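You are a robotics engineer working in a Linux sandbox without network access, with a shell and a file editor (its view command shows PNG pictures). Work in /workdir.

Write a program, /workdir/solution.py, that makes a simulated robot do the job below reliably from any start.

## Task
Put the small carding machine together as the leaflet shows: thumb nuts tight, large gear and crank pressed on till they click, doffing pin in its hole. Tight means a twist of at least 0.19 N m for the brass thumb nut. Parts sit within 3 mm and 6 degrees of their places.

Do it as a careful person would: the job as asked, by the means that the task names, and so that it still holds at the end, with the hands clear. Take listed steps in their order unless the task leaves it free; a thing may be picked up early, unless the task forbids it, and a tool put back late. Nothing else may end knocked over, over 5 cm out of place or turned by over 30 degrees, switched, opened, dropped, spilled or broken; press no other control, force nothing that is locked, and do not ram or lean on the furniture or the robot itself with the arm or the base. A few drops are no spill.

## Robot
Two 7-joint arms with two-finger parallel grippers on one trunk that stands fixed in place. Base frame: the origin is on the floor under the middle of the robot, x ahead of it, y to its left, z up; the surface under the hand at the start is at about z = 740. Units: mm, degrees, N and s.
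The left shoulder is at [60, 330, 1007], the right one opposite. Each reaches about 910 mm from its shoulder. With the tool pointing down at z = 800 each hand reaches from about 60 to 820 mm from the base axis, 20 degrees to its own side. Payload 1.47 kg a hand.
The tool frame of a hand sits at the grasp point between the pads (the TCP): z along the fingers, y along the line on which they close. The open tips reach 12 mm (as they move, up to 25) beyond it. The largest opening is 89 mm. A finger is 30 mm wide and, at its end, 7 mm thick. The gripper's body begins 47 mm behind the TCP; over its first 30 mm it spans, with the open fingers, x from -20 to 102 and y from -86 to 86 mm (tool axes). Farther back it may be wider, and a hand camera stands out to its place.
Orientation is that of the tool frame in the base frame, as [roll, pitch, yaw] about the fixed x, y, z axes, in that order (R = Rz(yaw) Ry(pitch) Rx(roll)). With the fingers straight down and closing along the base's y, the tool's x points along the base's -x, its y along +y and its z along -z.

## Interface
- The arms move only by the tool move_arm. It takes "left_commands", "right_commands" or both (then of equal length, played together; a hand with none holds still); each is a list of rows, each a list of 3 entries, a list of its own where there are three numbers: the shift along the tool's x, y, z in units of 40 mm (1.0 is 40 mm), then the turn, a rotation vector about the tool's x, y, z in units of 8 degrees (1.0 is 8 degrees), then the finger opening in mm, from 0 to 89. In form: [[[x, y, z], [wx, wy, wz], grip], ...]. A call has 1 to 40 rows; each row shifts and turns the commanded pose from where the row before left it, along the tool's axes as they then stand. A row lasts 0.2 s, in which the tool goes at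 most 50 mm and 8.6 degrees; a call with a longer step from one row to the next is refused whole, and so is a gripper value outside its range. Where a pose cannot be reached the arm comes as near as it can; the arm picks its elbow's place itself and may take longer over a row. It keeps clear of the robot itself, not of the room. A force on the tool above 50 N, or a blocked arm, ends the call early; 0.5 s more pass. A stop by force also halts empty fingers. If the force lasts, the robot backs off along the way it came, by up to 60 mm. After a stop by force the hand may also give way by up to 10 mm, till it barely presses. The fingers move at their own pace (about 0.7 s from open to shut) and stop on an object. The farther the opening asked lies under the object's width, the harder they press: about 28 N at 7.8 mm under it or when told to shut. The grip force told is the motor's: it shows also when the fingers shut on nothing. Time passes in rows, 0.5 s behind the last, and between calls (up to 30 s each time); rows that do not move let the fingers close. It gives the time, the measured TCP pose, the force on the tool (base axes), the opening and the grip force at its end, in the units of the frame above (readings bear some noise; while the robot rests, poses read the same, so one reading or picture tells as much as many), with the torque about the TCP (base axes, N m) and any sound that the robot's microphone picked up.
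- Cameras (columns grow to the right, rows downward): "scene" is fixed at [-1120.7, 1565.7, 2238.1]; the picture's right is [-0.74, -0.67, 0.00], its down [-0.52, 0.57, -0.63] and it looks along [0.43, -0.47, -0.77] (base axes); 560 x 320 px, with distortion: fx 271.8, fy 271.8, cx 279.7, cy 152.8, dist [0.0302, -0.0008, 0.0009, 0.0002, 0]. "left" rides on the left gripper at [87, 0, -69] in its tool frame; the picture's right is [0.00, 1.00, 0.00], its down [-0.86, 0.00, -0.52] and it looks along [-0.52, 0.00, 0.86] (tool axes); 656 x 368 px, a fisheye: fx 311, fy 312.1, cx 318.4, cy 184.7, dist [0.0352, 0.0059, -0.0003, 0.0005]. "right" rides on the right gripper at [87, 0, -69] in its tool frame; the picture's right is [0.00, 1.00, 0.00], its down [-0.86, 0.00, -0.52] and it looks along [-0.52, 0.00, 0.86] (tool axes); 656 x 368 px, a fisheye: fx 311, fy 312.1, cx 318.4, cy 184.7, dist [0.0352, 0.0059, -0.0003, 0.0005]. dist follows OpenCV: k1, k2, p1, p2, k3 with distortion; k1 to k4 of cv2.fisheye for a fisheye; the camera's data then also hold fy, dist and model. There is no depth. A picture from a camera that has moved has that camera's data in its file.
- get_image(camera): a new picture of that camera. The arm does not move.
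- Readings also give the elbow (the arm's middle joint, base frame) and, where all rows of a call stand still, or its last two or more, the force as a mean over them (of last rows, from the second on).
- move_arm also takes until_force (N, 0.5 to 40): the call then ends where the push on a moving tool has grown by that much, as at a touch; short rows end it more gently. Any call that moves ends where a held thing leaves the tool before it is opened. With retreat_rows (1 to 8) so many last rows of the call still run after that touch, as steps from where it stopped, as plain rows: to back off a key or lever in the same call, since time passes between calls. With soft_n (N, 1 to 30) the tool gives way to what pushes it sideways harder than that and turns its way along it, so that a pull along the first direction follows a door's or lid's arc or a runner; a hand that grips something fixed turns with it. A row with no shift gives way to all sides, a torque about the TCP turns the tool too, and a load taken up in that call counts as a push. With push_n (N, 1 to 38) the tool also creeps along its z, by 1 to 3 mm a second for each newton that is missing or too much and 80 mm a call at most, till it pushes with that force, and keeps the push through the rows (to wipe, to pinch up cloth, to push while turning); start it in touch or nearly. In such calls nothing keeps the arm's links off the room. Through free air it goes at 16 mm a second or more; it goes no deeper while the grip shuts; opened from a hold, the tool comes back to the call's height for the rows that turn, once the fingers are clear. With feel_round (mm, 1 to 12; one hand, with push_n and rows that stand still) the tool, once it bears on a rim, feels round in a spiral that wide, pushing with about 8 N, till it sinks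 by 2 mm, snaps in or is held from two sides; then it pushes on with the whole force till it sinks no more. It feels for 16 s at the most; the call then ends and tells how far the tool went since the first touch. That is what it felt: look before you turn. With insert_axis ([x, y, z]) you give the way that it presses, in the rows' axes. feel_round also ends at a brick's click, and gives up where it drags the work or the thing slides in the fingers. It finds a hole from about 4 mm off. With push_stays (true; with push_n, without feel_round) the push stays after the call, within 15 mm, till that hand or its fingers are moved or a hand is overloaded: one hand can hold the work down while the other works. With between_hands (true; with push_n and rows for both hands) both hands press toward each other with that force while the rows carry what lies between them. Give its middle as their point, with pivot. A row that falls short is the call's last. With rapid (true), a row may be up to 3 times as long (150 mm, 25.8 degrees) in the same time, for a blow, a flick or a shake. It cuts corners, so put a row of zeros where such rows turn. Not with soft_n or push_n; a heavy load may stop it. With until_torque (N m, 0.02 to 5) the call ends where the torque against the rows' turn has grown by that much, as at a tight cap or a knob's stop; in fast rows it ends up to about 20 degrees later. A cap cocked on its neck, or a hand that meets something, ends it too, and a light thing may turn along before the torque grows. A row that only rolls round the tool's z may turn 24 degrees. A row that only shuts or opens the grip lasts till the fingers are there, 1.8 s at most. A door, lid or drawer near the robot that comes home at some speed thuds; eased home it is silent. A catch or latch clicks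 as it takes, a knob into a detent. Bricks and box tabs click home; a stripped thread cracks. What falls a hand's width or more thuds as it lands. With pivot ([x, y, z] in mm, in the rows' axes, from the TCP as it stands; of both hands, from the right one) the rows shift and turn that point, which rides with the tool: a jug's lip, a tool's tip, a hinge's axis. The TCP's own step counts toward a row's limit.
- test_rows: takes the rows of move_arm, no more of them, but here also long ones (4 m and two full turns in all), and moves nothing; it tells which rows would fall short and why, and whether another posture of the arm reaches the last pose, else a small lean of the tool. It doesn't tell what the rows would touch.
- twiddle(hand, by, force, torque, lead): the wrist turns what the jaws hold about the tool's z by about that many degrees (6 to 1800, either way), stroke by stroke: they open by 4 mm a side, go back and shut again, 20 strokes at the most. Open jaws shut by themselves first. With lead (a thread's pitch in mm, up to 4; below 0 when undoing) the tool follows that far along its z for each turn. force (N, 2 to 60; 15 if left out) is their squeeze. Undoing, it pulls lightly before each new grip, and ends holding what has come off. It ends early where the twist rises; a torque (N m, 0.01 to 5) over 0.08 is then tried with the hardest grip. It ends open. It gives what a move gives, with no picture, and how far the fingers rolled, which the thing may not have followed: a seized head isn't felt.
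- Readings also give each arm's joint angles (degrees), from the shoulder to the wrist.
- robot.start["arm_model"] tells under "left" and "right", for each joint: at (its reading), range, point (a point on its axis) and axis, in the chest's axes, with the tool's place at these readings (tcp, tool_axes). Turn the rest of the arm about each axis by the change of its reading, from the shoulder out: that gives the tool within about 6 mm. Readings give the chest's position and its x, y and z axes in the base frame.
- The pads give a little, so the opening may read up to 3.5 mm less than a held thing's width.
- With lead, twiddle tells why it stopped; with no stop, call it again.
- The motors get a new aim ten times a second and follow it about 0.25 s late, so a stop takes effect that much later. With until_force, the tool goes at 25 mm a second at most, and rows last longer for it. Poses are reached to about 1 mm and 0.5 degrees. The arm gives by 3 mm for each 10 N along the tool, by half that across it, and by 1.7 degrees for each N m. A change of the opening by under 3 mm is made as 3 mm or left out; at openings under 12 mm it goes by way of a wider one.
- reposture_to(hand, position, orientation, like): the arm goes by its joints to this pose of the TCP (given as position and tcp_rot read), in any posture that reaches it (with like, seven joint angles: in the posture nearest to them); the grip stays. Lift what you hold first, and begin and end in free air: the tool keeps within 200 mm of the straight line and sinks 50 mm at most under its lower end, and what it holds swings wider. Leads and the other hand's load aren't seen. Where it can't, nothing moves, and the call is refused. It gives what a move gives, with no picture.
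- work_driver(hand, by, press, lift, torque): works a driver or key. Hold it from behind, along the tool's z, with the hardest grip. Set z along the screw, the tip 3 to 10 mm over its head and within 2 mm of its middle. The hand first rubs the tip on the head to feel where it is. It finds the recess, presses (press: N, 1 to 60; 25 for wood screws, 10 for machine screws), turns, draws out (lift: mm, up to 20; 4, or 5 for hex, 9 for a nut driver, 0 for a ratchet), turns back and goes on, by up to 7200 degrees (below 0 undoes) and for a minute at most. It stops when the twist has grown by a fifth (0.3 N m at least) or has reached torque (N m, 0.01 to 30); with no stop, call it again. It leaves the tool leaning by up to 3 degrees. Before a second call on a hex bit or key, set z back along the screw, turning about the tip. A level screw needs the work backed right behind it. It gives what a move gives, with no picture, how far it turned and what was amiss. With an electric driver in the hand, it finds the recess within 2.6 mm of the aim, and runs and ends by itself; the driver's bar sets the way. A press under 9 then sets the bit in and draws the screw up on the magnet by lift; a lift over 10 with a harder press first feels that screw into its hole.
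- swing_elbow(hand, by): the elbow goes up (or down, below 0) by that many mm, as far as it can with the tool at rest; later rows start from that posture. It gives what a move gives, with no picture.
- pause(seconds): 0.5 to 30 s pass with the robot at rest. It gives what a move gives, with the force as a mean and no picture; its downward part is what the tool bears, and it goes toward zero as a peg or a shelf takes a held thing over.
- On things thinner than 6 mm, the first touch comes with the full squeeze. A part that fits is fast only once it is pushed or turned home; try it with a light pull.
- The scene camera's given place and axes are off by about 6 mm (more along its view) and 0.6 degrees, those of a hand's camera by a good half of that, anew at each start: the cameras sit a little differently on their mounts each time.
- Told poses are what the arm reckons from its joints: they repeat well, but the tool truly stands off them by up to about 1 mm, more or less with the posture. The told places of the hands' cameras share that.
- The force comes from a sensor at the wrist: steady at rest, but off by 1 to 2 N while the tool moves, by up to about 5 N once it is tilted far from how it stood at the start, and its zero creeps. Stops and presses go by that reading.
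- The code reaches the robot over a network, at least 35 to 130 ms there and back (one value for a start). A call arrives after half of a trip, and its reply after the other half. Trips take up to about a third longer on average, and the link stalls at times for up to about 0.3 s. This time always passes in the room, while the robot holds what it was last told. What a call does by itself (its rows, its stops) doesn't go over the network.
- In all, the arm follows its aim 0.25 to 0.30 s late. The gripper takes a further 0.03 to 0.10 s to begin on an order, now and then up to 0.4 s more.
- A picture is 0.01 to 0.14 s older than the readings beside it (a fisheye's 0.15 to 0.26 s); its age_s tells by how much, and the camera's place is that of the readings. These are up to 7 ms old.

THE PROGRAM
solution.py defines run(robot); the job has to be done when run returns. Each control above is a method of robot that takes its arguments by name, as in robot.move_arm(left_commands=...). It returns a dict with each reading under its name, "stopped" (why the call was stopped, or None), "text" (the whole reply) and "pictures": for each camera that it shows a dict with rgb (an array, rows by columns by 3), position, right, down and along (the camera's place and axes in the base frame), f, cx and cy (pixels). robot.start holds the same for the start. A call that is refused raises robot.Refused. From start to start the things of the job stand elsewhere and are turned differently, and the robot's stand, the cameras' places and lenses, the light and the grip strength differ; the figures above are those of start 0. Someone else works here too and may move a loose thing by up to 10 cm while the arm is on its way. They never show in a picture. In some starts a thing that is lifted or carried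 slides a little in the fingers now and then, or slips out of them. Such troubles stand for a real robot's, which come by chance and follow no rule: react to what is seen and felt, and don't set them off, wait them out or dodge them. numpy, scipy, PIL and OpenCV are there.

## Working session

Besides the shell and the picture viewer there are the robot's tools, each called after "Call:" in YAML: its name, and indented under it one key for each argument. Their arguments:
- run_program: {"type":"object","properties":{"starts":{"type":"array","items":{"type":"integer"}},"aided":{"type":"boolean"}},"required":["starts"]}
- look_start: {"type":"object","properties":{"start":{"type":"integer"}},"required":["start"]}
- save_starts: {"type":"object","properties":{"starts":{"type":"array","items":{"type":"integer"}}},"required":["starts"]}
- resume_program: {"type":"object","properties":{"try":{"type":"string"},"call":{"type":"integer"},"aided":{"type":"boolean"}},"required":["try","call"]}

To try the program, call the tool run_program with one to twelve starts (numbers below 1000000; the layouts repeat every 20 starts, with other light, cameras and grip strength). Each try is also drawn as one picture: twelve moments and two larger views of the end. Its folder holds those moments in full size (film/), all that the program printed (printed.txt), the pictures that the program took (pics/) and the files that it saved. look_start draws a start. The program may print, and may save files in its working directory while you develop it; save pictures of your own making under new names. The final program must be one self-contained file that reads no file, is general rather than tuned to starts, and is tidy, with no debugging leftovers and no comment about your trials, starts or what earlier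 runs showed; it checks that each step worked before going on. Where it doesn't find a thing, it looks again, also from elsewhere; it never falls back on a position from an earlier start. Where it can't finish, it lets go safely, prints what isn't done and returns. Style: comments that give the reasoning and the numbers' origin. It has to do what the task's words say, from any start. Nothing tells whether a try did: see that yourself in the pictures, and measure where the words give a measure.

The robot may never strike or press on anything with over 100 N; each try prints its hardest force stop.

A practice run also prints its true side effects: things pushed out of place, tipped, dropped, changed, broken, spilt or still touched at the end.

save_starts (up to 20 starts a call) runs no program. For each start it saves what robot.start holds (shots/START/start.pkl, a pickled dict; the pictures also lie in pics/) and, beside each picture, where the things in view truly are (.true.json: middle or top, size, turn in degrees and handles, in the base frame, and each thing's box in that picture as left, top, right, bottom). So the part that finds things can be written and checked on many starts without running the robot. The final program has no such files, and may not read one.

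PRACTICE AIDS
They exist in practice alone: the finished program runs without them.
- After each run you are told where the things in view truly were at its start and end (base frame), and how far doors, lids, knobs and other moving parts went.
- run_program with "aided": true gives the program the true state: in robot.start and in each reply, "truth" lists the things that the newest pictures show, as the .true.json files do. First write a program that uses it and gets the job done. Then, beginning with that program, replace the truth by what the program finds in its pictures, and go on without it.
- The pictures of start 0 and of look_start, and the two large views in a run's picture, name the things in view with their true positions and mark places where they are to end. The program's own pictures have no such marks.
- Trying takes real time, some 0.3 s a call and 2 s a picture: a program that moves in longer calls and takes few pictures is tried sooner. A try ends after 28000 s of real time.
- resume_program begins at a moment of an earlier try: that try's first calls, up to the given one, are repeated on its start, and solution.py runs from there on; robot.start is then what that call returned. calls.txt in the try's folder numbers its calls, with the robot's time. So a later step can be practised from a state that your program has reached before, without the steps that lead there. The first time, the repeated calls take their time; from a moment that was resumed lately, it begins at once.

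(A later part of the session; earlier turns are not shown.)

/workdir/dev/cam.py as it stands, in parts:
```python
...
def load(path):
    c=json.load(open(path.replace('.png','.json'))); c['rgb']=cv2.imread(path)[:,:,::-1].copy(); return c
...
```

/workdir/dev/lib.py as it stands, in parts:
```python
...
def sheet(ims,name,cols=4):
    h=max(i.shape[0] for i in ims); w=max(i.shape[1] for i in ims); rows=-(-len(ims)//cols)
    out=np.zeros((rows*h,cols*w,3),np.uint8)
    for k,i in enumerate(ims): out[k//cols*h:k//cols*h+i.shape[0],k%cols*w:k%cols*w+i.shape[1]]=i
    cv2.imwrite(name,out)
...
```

```bash
cd /workdir && cat src/30_pictures.py dev/armx.py dev/lib.py
```

```text
# ----------------------------------------------------------------------------
# Pictures, and fitting shapes to the edges in them.
# ----------------------------------------------------------------------------

CLEAR_EDGE = 12.0  # colour change per pixel from which an edge counts in full; grain makes about 3


class Picture:
    def __init__(self, data, tool, hand, mount):
        """tool: the tool's pose; hand: its shape; mount: the true camera in the told one's frame."""
        self.rgb = cv2.GaussianBlur(data["rgb"].astype(np.float32), (0, 0), 0.6)
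        axes = np.array([data["right"], data["down"], data["along"]], float).T
        self.told = pose(data["position"], Rotation.from_matrix(axes).as_matrix())
        self.focal = np.array([data["f"], data["fy"]])
        self.centre = np.array([data["cx"], data["cy"]])
        self.dist = data["dist"]
        self.tool, self.hand = tool, hand
        self.remount(mount)

    def remount(self, mount):
        self.camera = self.told @ mount
        self.eye = self.camera[:3, 3]

    def _stretch(self, angle):
        k, t = self.dist, angle ** 2
        return 1 + t * (k[0] + t * (k[1] + t * (k[2] + t * k[3])))

    def project(self, points, camera=None):
        camera = self.camera if camera is None else camera
        p = (np.asarray(points, float) - camera[:3, 3]) @ camera[:3, :3]
        r = np.hypot(p[..., 0], p[..., 1]) + 1e-9
        angle = np.minimum(np.arctan2(r, p[..., 2]), 1.6)
        return self.centre + self.focal * p[..., :2] * (angle * self._stretch(angle) / r)[..., None]

    def ray(self, pixels):
        p = (np.asarray(pixels, float) - self.centre) / self.focal
        angle = r = np.linalg.norm(p, axis=-1, keepdims=True) + 1e-9
        for _ in range(6):
            angle = r / self._stretch(angle)
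        return np.concatenate([p / r * np.sin(angle), np.cos(angle)], -1) @ self.camera[:3, :3].T

    def at_height(self, pixels, z):
        ray = self.ray(pixels)
        return self.eye + ray * (z - self.eye[2]) / np.minimum(ray[..., 2:], -1e-3)

    def inside(self, pixels, margin=4):
        """Within the picture, and short of the lens's dark corners."""
        size = np.array(self.rgb.shape[1::-1])
        return (((pixels > margin) & (pixels < size - 1 - margin)).all(-1)
                & (np.linalg.norm((pixels - self.centre) / self.focal, axis=-1) < 1.05))

    def sample(self, pixels, image=None):
        pixels = pixels.astype(np.float32)
        return cv2.remap(self.rgb if image is None else image, pixels[..., 0], pixels[..., 1],
                         cv2.INTER_LINEAR, borderMode=cv2.BORDER_REPLICATE)

    def shows(self, points, others=()):
        """Which points are in view: hidden neither by the hand nor by the (shape, pose) pairs."""
        seen = self.inside(self.project(points))
        for shape, T, grow in [(self.hand, self.tool, 1.0)] + [(*other, -0.15) for other in others]:
            back = inverse(T)
            seen[seen] = ~shape.hides(apply(back, points[seen]), apply(back, self.eye), grow)
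        return seen

    def outline(self, shape, T, others=()):
        """The shape's edge points in view: their rows in shape.outline, places in the shape's frame,
        pixels, and unit normals in the picture."""
        edges = shape.outline(apply(inverse(T), self.eye))
        rows = np.flatnonzero(self.shows(apply(T, edges[:, :3]), [(shape, T), *others]))
        points = edges[rows, :3]
        pixels = self.project(apply(T, points))
        along = unit(self.project(apply(T, points + 0.1 * edges[rows, 3:])) - pixels)
        return rows, points, pixels, along[:, ::-1] * (1, -1)

    def find_edges(self, pixels, normals, reach):
        """The offset along each normal of the likeliest edge within reach, and its steepness."""
        offsets = np.arange(-reach - 1, reach + 1.01, 0.5)
        across = pixels[:, None] + normals[:, None] * offsets[:, None]
        along = (normals[:, ::-1] * (1, -1))[:, None]
        profile = sum(self.sample(across + along * k) for k in (-1, 0, 1)) / 3
        slope = np.linalg.norm(profile[:, 2:] - profile[:, :-2], axis=2)
        before, here, after = slope[:, :-2], slope[:, 1:-1], slope[:, 2:]
        peak = (here >= before) & (here > after)
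        best = np.argmax(np.sqrt(here) * peak * np.exp(-(offsets[2:-2] / reach) ** 2), 1)
        before, here, after, peak = (v[np.arange(len(best)), best] for v in (before, here, after, peak))
        fine = 0.25 * (before - after) / np.minimum(before - 2 * here + after, -1e-6)
        return offsets[2:-2][best] + fine * peak, here * peak

    def match(self, pixels, normals, reach):
        """Offsets to the edges, and weights that play down faint and far ones."""
        offsets, steepness = self.find_edges(pixels, normals, reach)
        return offsets, np.minimum(steepness / CLEAR_EDGE, 1) ** 2 / (1 + (3 * offsets / reach) ** 2)


def fit(shape, start, pictures, slack, pivot=None, others=(), reaches=(5, 3, 2, 1.5), expected=None):
    """Move the shape from start till its edges lie on those in the pictures.

    slack tells how far it may be expected to lie from the expected pose (else from start):
    three shifts and three turns in the pivot's frame (else at its middle, in base axes).
    Gives the pose and the spread that is left in these six."""
    expected = start if expected is None else expected
    pivot = pose(apply(expected, shape.middle)) if pivot is None else pivot
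    local = inverse(pivot) @ expected
    change = inverse(pivot) @ start @ inverse(local)
    x = np.r_[change[:3, 3], rotation_vector(change)]
    stiffness = np.maximum(slack, 1e-3) ** -2.0
    for reach in reaches:
        H, g = np.diag(stiffness), -stiffness * x
        T, *varied = (pivot @ nudge(x + dx) @ local for dx in np.vstack([np.zeros(6), 1e-3 * np.eye(6)]))
        for picture in pictures:
            _, points, pixels, normals = picture.outline(shape, T, others)
            if len(points):
                offsets, weights = picture.match(pixels, normals, reach)
                J = np.stack([((picture.project(apply(V, points)) - pixels) * normals).sum(1) for V in varied], 1) / 1e-3
                H += J.T @ (J * weights[:, None])
                g += J.T @ (weights * offsets)
        x += np.linalg.solve(H, g)
    return pivot @ nudge(x) @ local, np.sqrt(np.diag(np.linalg.inv(H)))


def agreement(shape, T, pictures, others=()):
    """The share of the shape's edges in view that the pictures bear out."""
    found = [np.zeros(3)]
    for picture in pictures:
        _, _, pixels, normals = picture.outline(shape, T, others)
        if len(pixels):
            offsets, steepness = picture.find_edges(pixels, normals, 2)
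            found.append(np.minimum(steepness / CLEAR_EDGE, 1) * np.exp(-offsets ** 2))
    return np.concatenate(found).mean()


DOWN = turn(Y, 180)
LOG=open('log.txt','w')
def log(*a): print(*[np.round(x,2).tolist() if isinstance(x,(np.ndarray,float)) else x for x in a],file=LOG,flush=True)
def down(x,y,z,yaw): return standing(x,y,z,yaw)@DOWN
import pickle
PICS=[]
class Arm:
    def __init__(s,robot,side,mount):
        s.robot,s.side,s.mount=robot,side,mount; s.read(robot.start); s.grip=89
        s.shoulder=np.array([60,330 if side=='left' else -330,1007.])
    def read(s,r):
        s.r=r; s.T=pose(r[s.side+'_position'],Rotation.from_euler('xyz',r[s.side+'_tcp_rot'],degrees=True).as_matrix())
        s.force=np.array(r[s.side+'_ft_force']); s.torque=np.array(r[s.side+'_wrist_torque']); s.width=r[s.side+'_width']; s.squeeze=r[s.side+'_grip_force']; s.q=r[s.side+'_joint angles']
        return r
    def say(s,tag):
        extra=[l for l in s.r['text'].split('\n') if not l.startswith(('left_','right_','chest','t:'))and 'joints allow' not in l]
        log(tag,s.T[:3,3],'rot',rotation_vector(s.T@inverse(DOWN)),'F',s.force,'M',s.torque,'w',s.width,s.squeeze,s.r['stopped'] or '',*extra)
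    def split(s,T):
        tilt=swing(-Z,T[:3,2]); yaw=heading(-(inverse(tilt)@T)[:3,0])
        return np.r_[T[:3,3],rotation_vector(tilt)[:2],wrap(yaw-heading(T[:3,3]-s.shoulder)-180)]
    def join(s,v):
        return pose(v[:3])@nudge([0,0,0,v[3],v[4],0])@turn(Z,v[5]+180+heading(v[:3]-s.shoulder))@DOWN
    def rows(s,goals,step=45,spin=8):
        out=[]; A=s.T
        for B in goals:
            a,b=s.split(A),s.split(B); far=gap(A,B)[1]>20
            n=int(max(np.linalg.norm(b[:3]-a[:3])/step,(np.linalg.norm(b[3:]-a[3:])+abs(heading(a[:3]-s.shoulder)-heading(b[:3]-s.shoulder)) if far else gap(A,B)[1])/spin))+1
            A0=A; rv=rotation_vector(inverse(A)@B)
            for i in range(1,n+1):
                C=s.join(a+(b-a)*i/n) if far else pose(a[:3]+(b[:3]-a[:3])*i/n,(A0@nudge(np.r_[0,0,0,rv*i/n]))[:3,:3]); D=inverse(A)@C; A=C
                out.append([(D[:3,3]/40).tolist(),(rotation_vector(D)/8).tolist(),s.grip])
        return out
    def still(s,n=1): return [[[0,0,0],[0,0,0],s.grip]]*n
    def play(s,rows,**k):
        for i in range(0,len(rows),40):
            s.read(s.robot.move_arm(**{s.side+'_commands':rows[i:i+40]},**k))
            if s.r['stopped']: break
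        return s.r['stopped']
    def go(s,*goals,step=45,spin=8,exact=False,**k):
        st=s.play(s.rows(goals,step,spin)+s.still(),**k)
        if exact and not st:
            for _ in range(2):
                d,a=gap(s.T,goals[-1])
                if d<0.25 and a<0.15: break
                s.play(s.rows(goals[-1:])+s.still())
        return st
    def travel(s,T,z=930,**k):
        up=lambda A: moved(A,Z*max(0,z-A[2,3]))
        return s.go(up(s.T),up(T),T,**k)
    def jaws(s,w): s.grip=w; s.play(s.still(3))
    def rest(s,t=0.5): s.read(s.robot.pause(seconds=t))
    def look(s,tag=''):
        c=dict(s.robot.get_image(camera=s.side)['pictures'][s.side]); c.update(tcp=(s.T[:3,3],s.T[:3,:3]),hand=s.side,width=s.width,tag=tag); PICS.append(c)
        pickle.dump(PICS,open('pics.pkl','wb'))
        return Picture(c,s.T,hand_shape(s.width),s.mount)
def arms(robot):
    return Arm(robot,'left',nudge([0.09,2.92,-8.32,.24,-.09,.42])),Arm(robot,'right',nudge([-.78,3.16,-6.25,.09,-.01,-.09]))
import glob,pickle,sys,os
os.chdir('/workdir')
_src=''.join(open(f).read() for f in sorted(glob.glob('/workdir/src/*.py')))
exec(compile(_src,'all','exec'))
def overlay(pic,items,crop=None,zoom=3,others=(),size=None):
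    im=np.clip(pic.rgb,0,255).astype(np.uint8)[:,:,::-1]; pts=[]
    for sh,T in items: pts.append(pic.outline(sh,T,others)[2])
    allp=np.concatenate(pts)
    if crop is None:
        c=pic.project(apply(items[0][1],items[0][0].middle)) if not len(allp) else (allp.min(0)+allp.max(0))/2
        h=30 if not len(allp) else (allp.max(0)-allp.min(0)).max()/2+8
        crop=(c[0]-h,c[1]-h,2*h,2*h)
    if size: zoom=size/crop[2]
    M=np.array([[zoom,0,-crop[0]*zoom],[0,zoom,-crop[1]*zoom]])
    im=cv2.warpAffine(im,M,(int(round(crop[2]*zoom)),int(round(crop[3]*zoom))),flags=cv2.INTER_CUBIC)
    for k,p in enumerate(pts):
        for u,v in (p-crop[:2])*zoom: cv2.circle(im,(int(u*16),int(v*16)),12,[(255,255,0),(255,0,255),(0,255,0)][k%3],-1,cv2.LINE_AA,4)
    return im
def sheet(ims,name,cols=4):
    h=max(i.shape[0] for i in ims); w=max(i.shape[1] for i in ims); rows=-(-len(ims)//cols)
    out=np.zeros((rows*h,cols*w,3),np.uint8)
    for k,i in enumerate(ims): out[k//cols*h:k//cols*h+i.shape[0],k%cols*w:k%cols*w+i.shape[1]]=i
    cv2.imwrite(name,out)
def survey(path,mounts=None):
    return [Picture(c,pose(*c['tcp']),hand_shape(c['width']),np.eye(4) if mounts is None else mounts[c['hand']]) for c in pickle.load(open(path,'rb'))]
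def dimfit(make,dims,Ts,pics,sig,mount=None,reaches=(8,6,4,3,3,2,2,1.5,1.5),others=(),dsig=3):
    """joint fit of named dims, poses of several instances (in own frame, prior sig) and maybe the mount"""
    names=list(dims); d0=np.array([dims[n] for n in names],float); nd=len(names); x=np.zeros(nd+6*len(Ts)+6)
    prior=np.concatenate([np.full(nd,float(dsig)),np.tile(sig,len(Ts)),[20,20,20,3,3,3] if mount is not None else np.full(6,1e-6)]).astype(float)
    M0=[inverse(p.told)@p.camera for p in pics] if mount is None else [mount]*len(pics)
    mk=lambda v: make(**dict(zip(names,v)))
    for reach in reaches:
        sh=mk(d0+x[:nd]); shs=[mk(d0+x[:nd]+1e-4*np.eye(nd)[k]) for k in range(nd)]; H=np.diag(1/prior**2); g=-x/prior**2; res=[]
        for p,m in zip(pics,M0):
            p.remount(m@nudge(x[-6:]))
            for i,T0 in enumerate(Ts):
                o=nd+6*i; T=T0@nudge(x[o:o+6]); rows,P,uv,n=p.outline(sh,T,others)
                if not len(P): continue
                off,st=p.find_edges(uv,n,reach); J=np.zeros((len(P),len(x))); e=apply(inverse(T),p.eye)
                f=lambda q:((q-uv)*n).sum(1)/1e-4
                for k in range(nd):
                    E=shs[k].outline(e)
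                    if len(E)==len(sh.outline(e)): J[:,k]=f(p.project(apply(T,E[rows,:3])))
                for k in range(6):
                    dx=1e-4*np.eye(6)[k]
                    J[:,o+k]=f(p.project(apply(T0@nudge(x[o:o+6]+dx),P))); J[:,k-6]=f(p.project(apply(T,P),p.told@m@nudge(x[-6:]+dx)))
                w=np.minimum(st/15,1)**2/(1+(off/(reach/3))**2)/0.5**2
                H+=J.T@(J*w[:,None]); g+=J.T@(w*off); res.append(off[st>10])
        x+=np.linalg.solve(H,g)
    for p,m in zip(pics,M0): p.remount(m@nudge(x[-6:]))
    sd=np.sqrt(np.diag(np.linalg.inv(H)))
    print(' '.join(f'{n}={v:.1f}'+('?' if s>0.3 else '') for n,v,s in zip(names,d0+x[:nd],sd)),'| med',np.round(np.median(abs(np.concatenate(res))),2))
    Ts=[T@nudge(x[nd+6*i:nd+6*i+6]) for i,T in enumerate(Ts)]
    for T in Ts: print('   ',np.round(T[:3,3],1),np.round(heading(T[:3,0]),1),np.round(angle_between(T[:3,2],Z),1))
    if mount is not None: mount=mount@nudge(x[-6:]); print('mount',np.round(mount[:3,3],2),np.round(rotation_vector(mount),2))
    return dict(zip(names,d0+x[:nd])),Ts,mount
def ortho(p,T,x0,x1,y0,y1,res,grid=10):
    xx,yy=np.meshgrid(np.arange(x0,x1,res),np.arange(y1,y0,-res))
    im=np.clip(p.sample(p.project(apply(T,np.stack([xx,yy,xx*0],-1)))),0,255).astype(np.uint8)[:,:,::-1].copy()
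    for x in range(int(np.ceil(x0/grid))*grid,x1,grid):
        u=int(round((x-x0)/res)); cv2.line(im,(u,0),(u,8),(255,255,0),1)
        if x%(2*grid)==0: cv2.putText(im,str(x),(u-8,20),0,0.35,(255,255,0),1)
    for y in range(int(np.ceil(y0/grid))*grid,y1,grid):
        v=int(round((y1-y)/res)); cv2.line(im,(0,v),(8,v),(255,255,0),1)
        if y%(2*grid)==0: cv2.putText(im,str(y),(10,v+4),0,0.35,(255,255,0),1)
    return im
```

```bash
cd /workdir && ls runs/004_start0/pics runs/005_start14 runs/007_start14 tmp; cat dev/e2.py; cat runs/007_start14/log.txt; cat shots/14/*.true.json | head -80; ls shots/14 shots/14/pics
```

```text
runs/004_start0/pics:
000_left.json
000_left.png
000_right.json
000_right.png
000_scene.json
000_scene.png
005_left.json
005_left.png
007_left.json
007_left.png
009_left.json
009_left.png
011_left.json
011_left.png
013_left.json
013_left.png
016_left.json
016_left.png
018_left.json
018_left.png
020_left.json
020_left.png
022_left.json
022_left.png
025_left.json
025_left.png
027_left.json
027_left.png
029_left.json
029_left.png
031_left.json
031_left.png
033_left.json
033_left.png
036_left.json
036_left.png

runs/005_start14:
calls.txt
film
film.png
log.txt
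pics
pics.pkl
printed.txt
solution.py

runs/007_start14:
calls.txt
film
film.png
log.txt
pics
pics.pkl
printed.txt
solution.py

tmp:
a.png
b.png
c.png
f1.py
f2.py
f3.py
f4.py
f5.py
f6.py
fm.pkl
m0.png
m1.png
m14.pkl
m2.png
m3.png
m4.png
mont.py
s14.pkl
def run(robot):
    L,R=arms(robot)
    R.travel(down(330,-420,1000,180))
    F=standing(493.7,-56.5,740,-18.5)
    L.jaws(40); G=F@down(-51.5,0,38+24,180)
    L.travel(moved(G,Z*70)); L.go(G,step=15,exact=True); L.rest(); L.say('pre'); L.jaws(0); L.rest(); L.say('grip'); L.look('framegrip')
    L.go(moved(L.T,Z*35),step=5); L.rest(); L.say('lifted'); L.look('framelift')
    F2=standing(450,70,740,0); G2=F2@inverse(F)@G
    L.go(moved(G2,Z*35),step=20,spin=5); L.rest(); L.say('moved'); L.look('framemoved')
    L.go(G2,step=2); L.rest(); L.say('set'); L.jaws(40); L.say('open'); L.go(moved(L.T,Z*150)); L.look('frameset')
    L.travel(down(330,450,1000,180))
    R.travel(down(480,-120,800,180),exact=True); R.say('exact'); R.look('s0')
    for d in (0.4,)*5+(-0.4,)*5:
        R.go(moved(R.T,X*d)); R.say(f'step {d}'); R.look('s')
    R.read(robot.move_arm(right_commands=[[[0,0.4/40,0],[0,0,0],89]])); R.say('y')
    for w in (0,18,26,40,60,75,89):
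        R.jaws(w); R.go(down(480,-120,740+finger_tip(w)+5,180),step=10); R.rest()
        R.go(moved(R.T,-Z*15),step=0.6,until_force=3); R.say(f'w{w} touch')
        if w==0: log(R.r['stopped'])
        R.go(moved(R.T,Z*20))
pre [444.9, -41.4, 817.0] rot [-0.21, 0.47, 161.6] F [-1.0, -0.1, 1.1] M [0.04, -0.06, 0.02] w 39.8 0.1  stops so far: 1, the hardest at 50 N
grip [445.0, -41.5, 817.1] rot [-0.21, 0.47, 161.5] F [-0.3, -0.4, 1.1] M [-0.04, -0.05, 0.0] w 0.0 22.9  stops so far: 1, the hardest at 50 N
lifted [445.4, -41.1, 851.8] rot [-0.21, 0.47, 161.5] F [0.0, 0.0, 0.2] M [0.0, 0.0, 0.0] w 0.0 22.7  stops so far: 1, the hardest at 50 N
moved [401.8, 62.5, 848.4] rot [-1.41, 1.88, 179.98] F [1.1, -8.3, 15.7] M [-0.17, 0.16, 0.08] w 0.0 22.6  stops so far: 1, the hardest at 50 N
set [402.4, 62.6, 848.2] rot [-0.16, 1.88, 179.99] F [-2.1, -0.1, 1.3] M [0.06, 0.12, 0.01] w 0.0 22.4  stops so far: 2, the hardest at 53 N
open [402.4, 62.6, 848.2] rot [-0.16, 1.88, 179.99] F [-0.4, 0.4, -0.1] M [-0.05, -0.05, 0.0] w 40.2 0.0  stops so far: 2, the hardest at 53 N
exact [480.0, -119.8, 801.0] rot [-0.0, 0.16, -179.9] F [0.1, -0.1, 0.3] M [0.02, 0.02, 0.0] w 88.9 0.1  stops so far: 2, the hardest at 53 N
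step 0.4 [480.9, -120.2, 800.7] rot [-0.0, -0.16, 180.0] F [0.0, 0.0, 0.0] M [0.0, 0.0, 0.0] w 88.9 0.1  stops so far: 2, the hardest at 53 N
step 0.4 [480.8, -120.1, 800.7] rot [-0.0, 0.16, -179.9] F [0.1, 0.2, 0.0] M [-0.01, 0.02, -0.01] w 88.9 0.1  stops so far: 2, the hardest at 53 N
step 0.4 [480.8, -120.1, 800.7] rot [-0.0, 0.16, -179.9] F [-0.1, 0.3, 0.2] M [-0.03, -0.02, 0.0] w 88.9 0.1  stops so far: 2, the hardest at 53 N
step 0.4 [482.2, -119.8, 800.7] rot [-0.0, 0.16, -179.9] F [0.0, 0.1, 0.5] M [-0.01, 0.0, 0.0] w 88.9 0.1  stops so far: 2, the hardest at 53 N
step 0.4 [482.2, -119.8, 800.8] rot [-0.0, 0.16, -179.9] F [0.1, 0.1, 0.4] M [-0.01, 0.04, 0.0] w 88.9 0.0  stops so far: 2, the hardest at 53 N
step -0.4 [482.2, -119.8, 800.8] rot [-0.0, 0.16, -179.9] F [0.3, 0.2, 0.5] M [-0.02, 0.05, 0.0] w 88.9 0.0  stops so far: 2, the hardest at 53 N
step -0.4 [481.5, -119.7, 800.9] rot [-0.0, 0.16, -179.9] F [0.2, 0.5, -0.2] M [-0.06, 0.04, 0.01] w 88.9 0.1  stops so far: 2, the hardest at 53 N
step -0.4 [481.0, -120.0, 800.8] rot [-0.0, -0.16, 180.0] F [0.3, 0.2, 0.1] M [-0.02, 0.05, 0.0] w 88.9 0.1  stops so far: 2, the hardest at 53 N
step -0.4 [480.9, -120.0, 800.8] rot [-0.0, 0.16, -179.9] F [0.2, 0.2, 0.3] M [-0.02, 0.04, 0.0] w 88.9 0.1  stops so far: 2, the hardest at 53 N
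step -0.4 [479.8, -119.6, 801.0] rot [-0.0, 0.16, -179.9] F [0.2, 0.1, -0.1] M [0.0, 0.03, 0.01] w 88.9 0.1  stops so far: 2, the hardest at 53 N
y [479.9, -119.7, 801.0] rot [-0.0, 0.16, -179.9] F [0.1, 0.2, -0.1] M [-0.02, 0.02, 0.01] w 88.9 0.1  stops so far: 2, the hardest at 53 N
w0 touch [486.1, -117.4, 781.5] rot [-1.1, -0.45, 178.4] F [-1.2, 1.0, 1.1] M [0.19, 0.19, -0.66] w 29.6 22.9 stopped in row 4 (right hand): the force on the tool changed by as much as was asked; the commanded pose now lies on the row's line, as far along as the tool got stops so far: 2, the hardest at 53 N stopped in row 4 (right hand): the force on the tool changed by as much as was asked; the commanded pose now lies on the row's line, as far along as the tool got
stopped in row 4 (right hand): the force on the tool changed by as much as was asked; the commanded pose now lies on the row's line, as far along as the tool got
w18 touch [481.3, -119.9, 777.5] rot [-0.63, -1.88, 179.79] F [0.2, -3.4, 1.1] M [-0.1, -0.03, -0.05] w 18.3 2.4 stopped in row 5 (right hand): the force on the tool changed by as much as was asked; the commanded pose now lies on the row's line, as far along as the tool got stops so far: 2, the hardest at 53 N stopped in row 5 (right hand): the force on the tool changed by as much as was asked; the commanded pose now lies on the row's line, as far along as the tool got
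w26 touch [480.2, -118.8, 777.3] rot [1.1, 0.16, -179.9] F [-1.5, 0.3, 1.8] M [-0.02, -0.05, -0.03] w 25.7 0.1 stopped in row 4 (right hand): the force on the tool changed by as much as was asked; the commanded pose now lies on the row's line, as far along as the tool got stops so far: 2, the hardest at 53 N stopped in row 4 (right hand): the force on the tool changed by as much as was asked; the commanded pose now lies on the row's line, as far along as the tool got
w40 touch [480.3, -120.3, 777.1] rot [0.0, -0.31, -180.0] F [-0.3, -0.1, 1.1] M [-0.01, 0.02, 0.01] w 39.8 0.1 stopped in row 4 (right hand): the force on the tool changed by as much as was asked; the commanded pose now lies on the row's line, as far along as the tool got stops so far: 3, the hardest at 53 N stopped in row 4 (right hand): the force on the tool changed by as much as was asked; the commanded pose now lies on the row's line, as far along as the tool got
w60 touch [480.7, -120.4, 777.3] rot [-0.47, 0.0, 180.0] F [-1.1, -0.4, 1.4] M [0.06, -0.06, 0.0] w 59.7 0.1 stopped in row 4 (right hand): the force on the tool changed by as much as was asked; the commanded pose now lies on the row's line, as far along as the tool got stops so far: 3, the hardest at 53 N stopped in row 4 (right hand): the force on the tool changed by as much as was asked; the commanded pose now lies on the row's line, as far along as the tool got
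w75 touch [480.8, -120.8, 777.2] rot [0.63, 0.31, -179.9] F [-3.6, -1.1, 3.0] M [0.01, -0.16, 0.03] w 75.7 0.0 stopped in row 3 (right hand): the force on the tool changed by as much as was asked; the commanded pose now lies on the row's line, as far along as the tool got stops so far: 3, the hardest at 53 N stopped in row 3 (right hand): the force on the tool changed by as much as was asked; the commanded pose now lies on the row's line, as far along as the tool got
w89 touch [481.9, -120.2, 777.5] rot [-1.73, -0.78, 179.79] F [-3.0, -0.9, 4.9] M [-0.01, -0.04, -0.03] w 88.5 0.0 stopped in row 4 (right hand): the force on the tool passed its limit at 52 N (the readings are from after the stop); the commanded pose is now the measured one stops so far: 4, the hardest at 53 N stopped in row 4 (right hand): the force on the tool passed its limit at 52 N (the readings are from after the stop); the commanded pose is now the measured one
shots/14:
pics
start.pkl

shots/14/pics:
000_left.json
000_left.png
000_left.true.json
000_right.json
000_right.png
000_right.true.json
000_scene.json
000_scene.png
000_scene.true.jsoncat: 'shots/14/*.true.json': No such file or directory
```

```bash
cd /workdir && cat > tmp/v.py <<'E'
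import sys; sys.path.insert(0,'dev')
from lib import *
ims=[cv2.imread(f'runs/004_start0/pics/{n}_left.png') for n in ('005','009','016','020','027','033')]
sheet(ims,'tmp/a.png',2)
P=pickle.load(open('runs/005_start14/pics.pkl','rb'))
sheet([P[i]['rgb'][:,:,::-1] for i in (0,3,11,15,21,25,32,35)],'tmp/b.png',2)
r=pickle.load(open('shots/14/start.pkl','rb')); print(r.keys()); print(r['arm_model']['left'] if isinstance(r['arm_model'],dict) else r['arm_model'])
E
python3 tmp/v.py
```

```text
dict_keys(['stopped', 'text', 't', 'left_position', 'left_tcp_rot', 'left_ft_force', 'left_wrist_torque', 'left_width', 'left_grip_force', 'left_joint angles', 'left_elbow', 'right_position', 'right_tcp_rot', 'right_ft_force', 'right_wrist_torque', 'right_width', 'right_grip_force', 'right_joint angles', 'right_elbow', 'chest position', 'chest axes', 'pictures', 'arm_model'])
{'at': [39.9, -11.9, -13.32, 120.66, -2.83, 71.04, -152.16], 'range': [[-175.0, 175.0], [-116.0, 118.0], [-175.0, 175.0], [-3.0, 181.0], [-175.0, 175.0], [-95.0, 178.0], [-175.0, 175.0]], 'point': [[60.0, 330.0, 0.0], [60.0, 330.0, 0.0], [13.6, 368.8, 286.7], [59.7, 346.0, 297.2], [370.3, 186.7, 258.7], [370.3, 186.7, 258.7], [437.4, 151.2, 161.6]], 'axis': [[0.0, 0.0, -1.0], [0.6414, 0.7672, 0.0], [0.1583, -0.1323, -0.9785], [0.4513, 0.8911, -0.0475], [-0.8362, 0.4409, 0.3262], [0.4661, 0.8847, -0.0009], [0.0017, 0.0001, 1.0]], 'slides': [False, False, False, False, False, False, False], 'tcp': [437.1, 151.2, 11.8], 'tool_axes': [[-1.0, -0.0009, 0.0017], [-0.0009, 1.0, -0.0001], [-0.0017, -0.0001, -1.0]]}
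```

View /workdir/tmp/a.png

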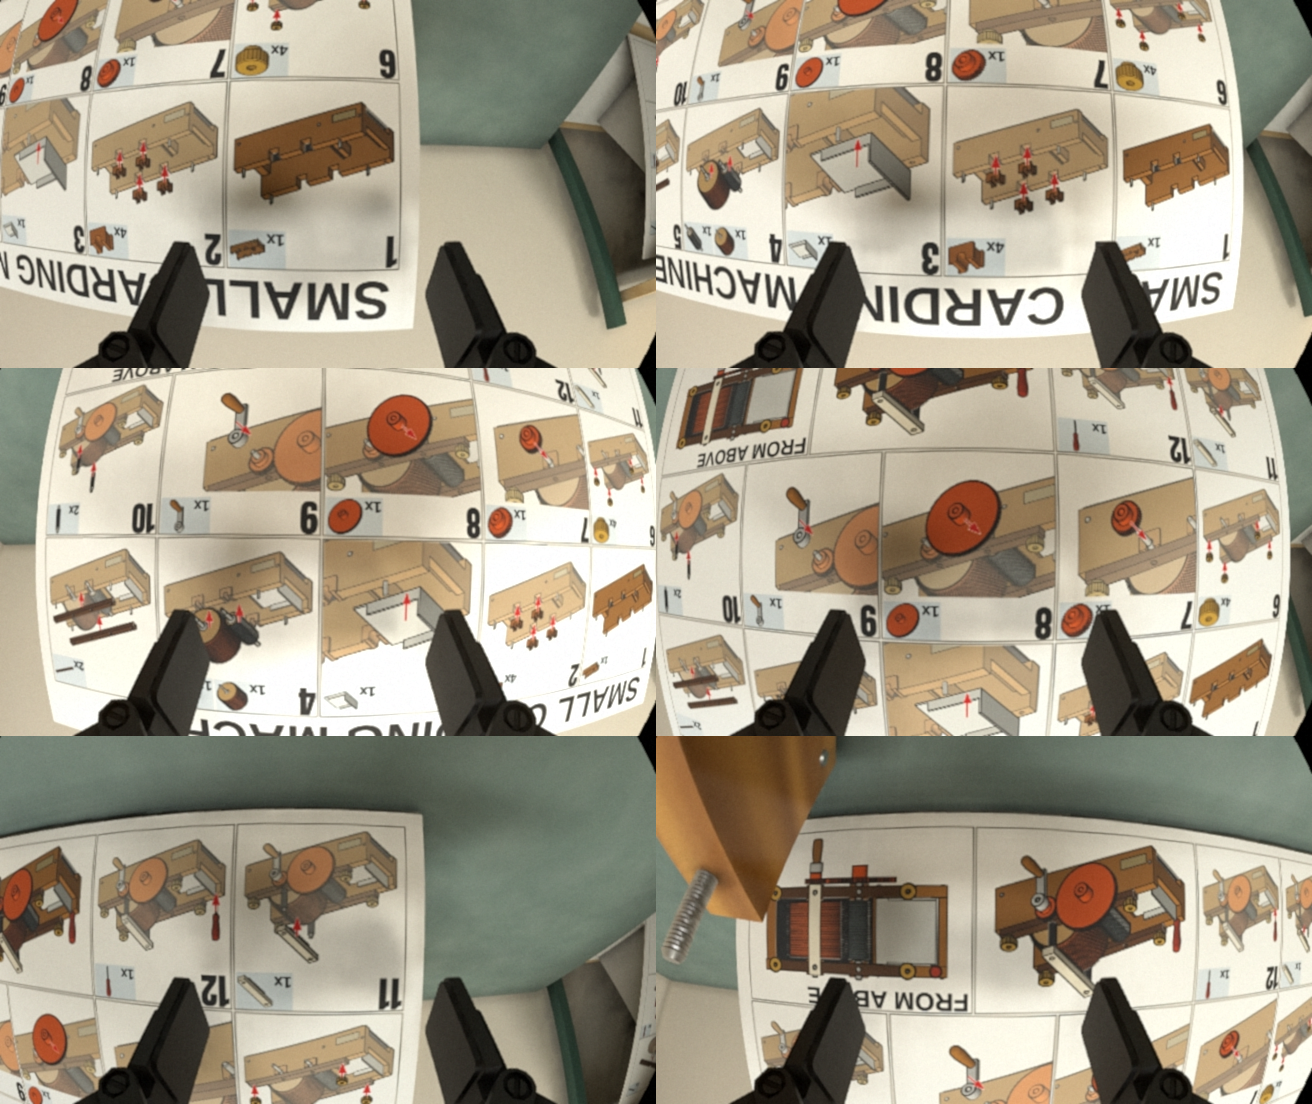

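View /workdir/tmp/b.png

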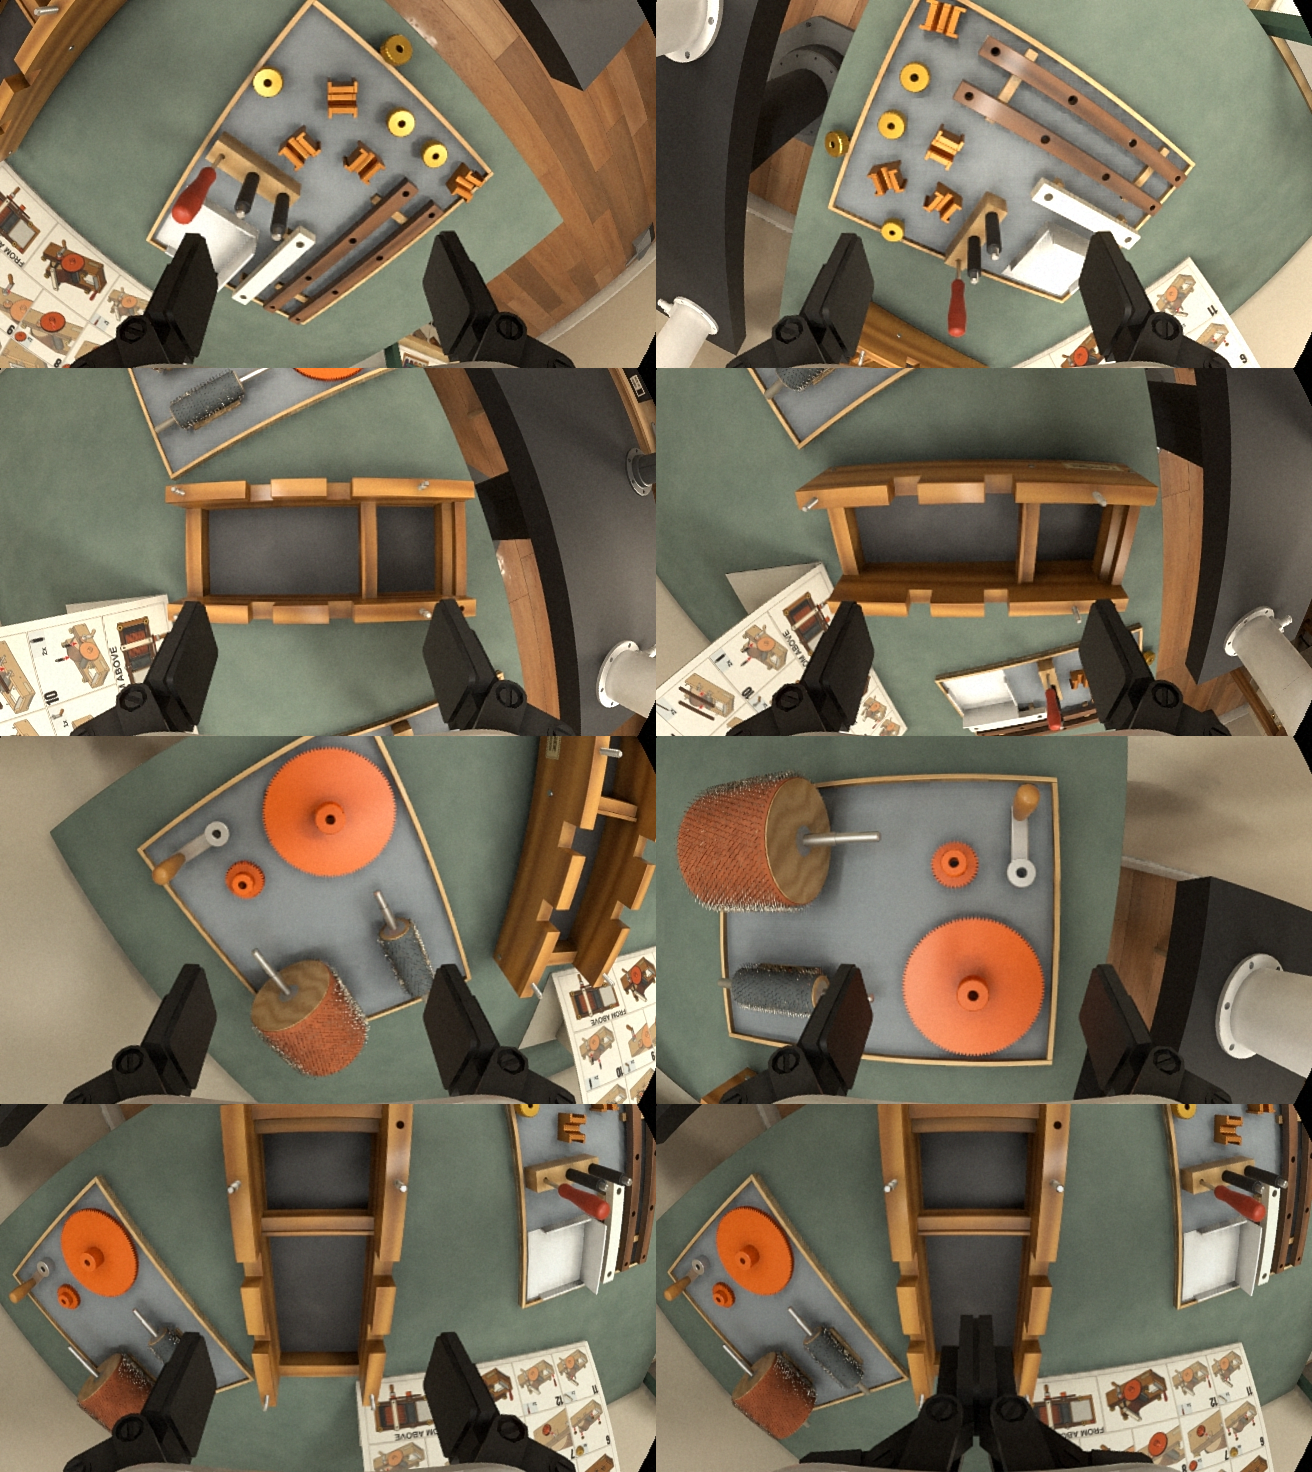

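```bash
cd /workdir && tail -5 runs/007_start14/calls.txt && python3 - <<'E'
import json,glob
t=json.load(open('shots/14/pics/000_scene.true.json'))
print(json.dumps(t)[:1500])
import pickle
r=pickle.load(open('shots/14/start.pkl','rb')); print(r['text'][-600:])
for s in range(20):
    r=pickle.load(open(f'shots/{s}/start.pkl','rb')); print(s,r['chest position'],r['left_position'],r['right_position'])
E
```

```text
76 96.9 s move_arm
77 98.7 s move_arm
78 99.8 s pause
79 101.1 s move_arm
80 102.1 s move_arm
{"time_s": 0.0, "things": [{"name": "carder frame", "centre": [495.0, -57.0, 792.0], "size": [320.0, 140.0, 105.0], "yaw": -19.0, "tilt": 0, "foot_top_z": [740.0, 845.0], "box": [83, 130, 151, 161]}, {"name": "bronze bearing block", "centre": [342.0, 422.0, 757.0], "size": [32.0, 25.0, 22.0], "yaw": 12.0, "tilt": 0, "foot_top_z": [746.0, 768.0], "box": [159, 196, 169, 203]}, {"name": "bronze bearing block", "centre": [424.0, 263.0, 757.0], "size": [32.0, 25.0, 22.0], "yaw": -9.0, "tilt": 0, "foot_top_z": [746.0, 768.0], "box": [138, 180, 146, 187]}, {"name": "bronze bearing block", "centre": [397.0, 320.0, 757.0], "size": [32.0, 25.0, 22.0], "yaw": -90.0, "tilt": 0, "foot_top_z": [746.0, 768.0], "box": [146, 185, 153, 193]}, {"name": "bronze bearing block", "centre": [362.0, 261.0, 757.0], "size": [32.0, 25.0, 22.0], "yaw": -139.0, "tilt": 0, "foot_top_z": [746.0, 768.0], "box": [150, 176, 159, 183]}, {"name": "white feed pan", "centre": [591.0, 244.0, 767.0], "size": [98.0, 102.0, 42.0], "yaw": -90.0, "tilt": 0, "foot_top_z": [746.0, 788.0], "box": [96, 183, 120, 204]}, {"name": "small toothed roller", "centre": [558.0, -286.0, 767.0], "size": [43.0, 43.0, 172.0], "yaw": -81.0, "tilt": 90, "foot_top_z": [746.0, 789.0], "box": [90, 125, 108, 133]}, {"name": "large toothed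 drum", "centre": [570.0, -411.0, 800.0], "size": [108.0, 107.0, 187.0], "yaw": -81.0, "tilt": 90, "foot_top_z": [746.0, 853.0], "box": [83, 106, 100, 123]}, {"name": "dark cap rail", "centre": [512.0, 419.0,

left_ft_force: [0.0, 0.0, 0.0]
left_wrist_torque: [0.0, 0.0, 0.0]
left_width: 88.9
left_grip_force: 0.2
left_joint angles: [39.9, -11.9, -13.3, 120.7, -2.8, 71.0, -152.2]
left_elbow: [59.8, 346.0, 1303.9]
right_position: [365.4, -142.3, 1082.9]
right_tcp_rot: [180.0, 0.0, 179.9]
right_ft_force: [0.0, 0.0, 0.0]
right_wrist_torque: [0.0, 0.0, 0.0]
right_width: 88.9
right_grip_force: 0.1
right_joint angles: [59.6, -25.4, -21.8, 120.4, -9.2, 83.5, -139.2]
right_elbow: [35.9, -410.0, 1293.1]
chest position: [-0.1, -0.1, 1007.0]
chest axes: [[1.0, 0.0004, 0.0], [-0.0004, 1.0, 0.0], [0.0, 0.0, 1.0]]
0 [0.2, -0.0, 1007.1] [416.9, 200.5, 1085.3] [424.6, -184.5, 1051.4]
1 [0.0, -0.1, 1007.3] [352.9, 299.4, 1120.2] [461.4, -37.2, 1115.1]
2 [0.1, 0.1, 1007.0] [410.7, 213.2, 1074.1] [369.0, -131.3, 1096.5]
3 [0.2, -0.1, 1007.2] [403.6, 225.8, 1060.0] [443.0, -132.4, 1013.9]
4 [-0.0, 0.0, 1006.9] [381.6, 87.8, 1073.5] [538.8, -355.0, 1016.5]
5 [-0.1, -0.2, 1007.1] [356.5, 295.9, 1115.7] [390.4, -29.4, 1047.6]
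6 [-0.1, 0.0, 1007.0] [371.5, 124.5, 1084.3] [368.5, -132.8, 1101.4]
7 [-0.1, 0.1, 1007.0] [458.0, 237.4, 1011.0] [445.1, -126.6, 1021.6]
8 [-0.1, -0.1, 1007.0] [399.6, 233.8, 1047.3] [375.9, -109.7, 1092.4]
9 [-0.1, 0.0, 1007.0] [443.1, 134.5, 1055.3] [410.3, -286.4, 1120.7]
10 [-0.1, 0.1, 1007.0] [405.8, 221.5, 1077.8] [376.6, -108.0, 1112.9]
11 [-0.1, 0.1, 1007.0] [406.9, 220.9, 1100.6] [528.8, -75.1, 1114.2]
12 [0.0, -0.1, 1007.1] [438.9, 146.6, 1060.7] [460.8, -338.9, 1064.5]
13 [0.0, -0.1, 1007.1] [426.7, 179.0, 1045.7] [409.9, -215.3, 1076.5]
14 [-0.1, -0.1, 1007.0] [437.1, 151.5, 1018.7] [365.4, -142.3, 1082.9]
15 [-0.1, 0.1, 1006.9] [421.5, 191.4, 1086.0] [431.6, -167.3, 1039.6]
16 [0.1, 0.1, 1007.0] [381.3, 90.7, 1077.5] [398.2, -237.2, 1098.2]
17 [0.1, -0.1, 1007.0] [484.3, 457.2, 1090.8] [450.5, -106.8, 1028.1]
18 [0.1, -0.0, 1007.2] [377.2, 105.1, 1101.4] [474.9, -391.6, 1038.6]
19 [-0.2, 0.1, 1007.1] [398.3, 356.2, 1050.8] [463.6, -2.1, 1082.6]
```

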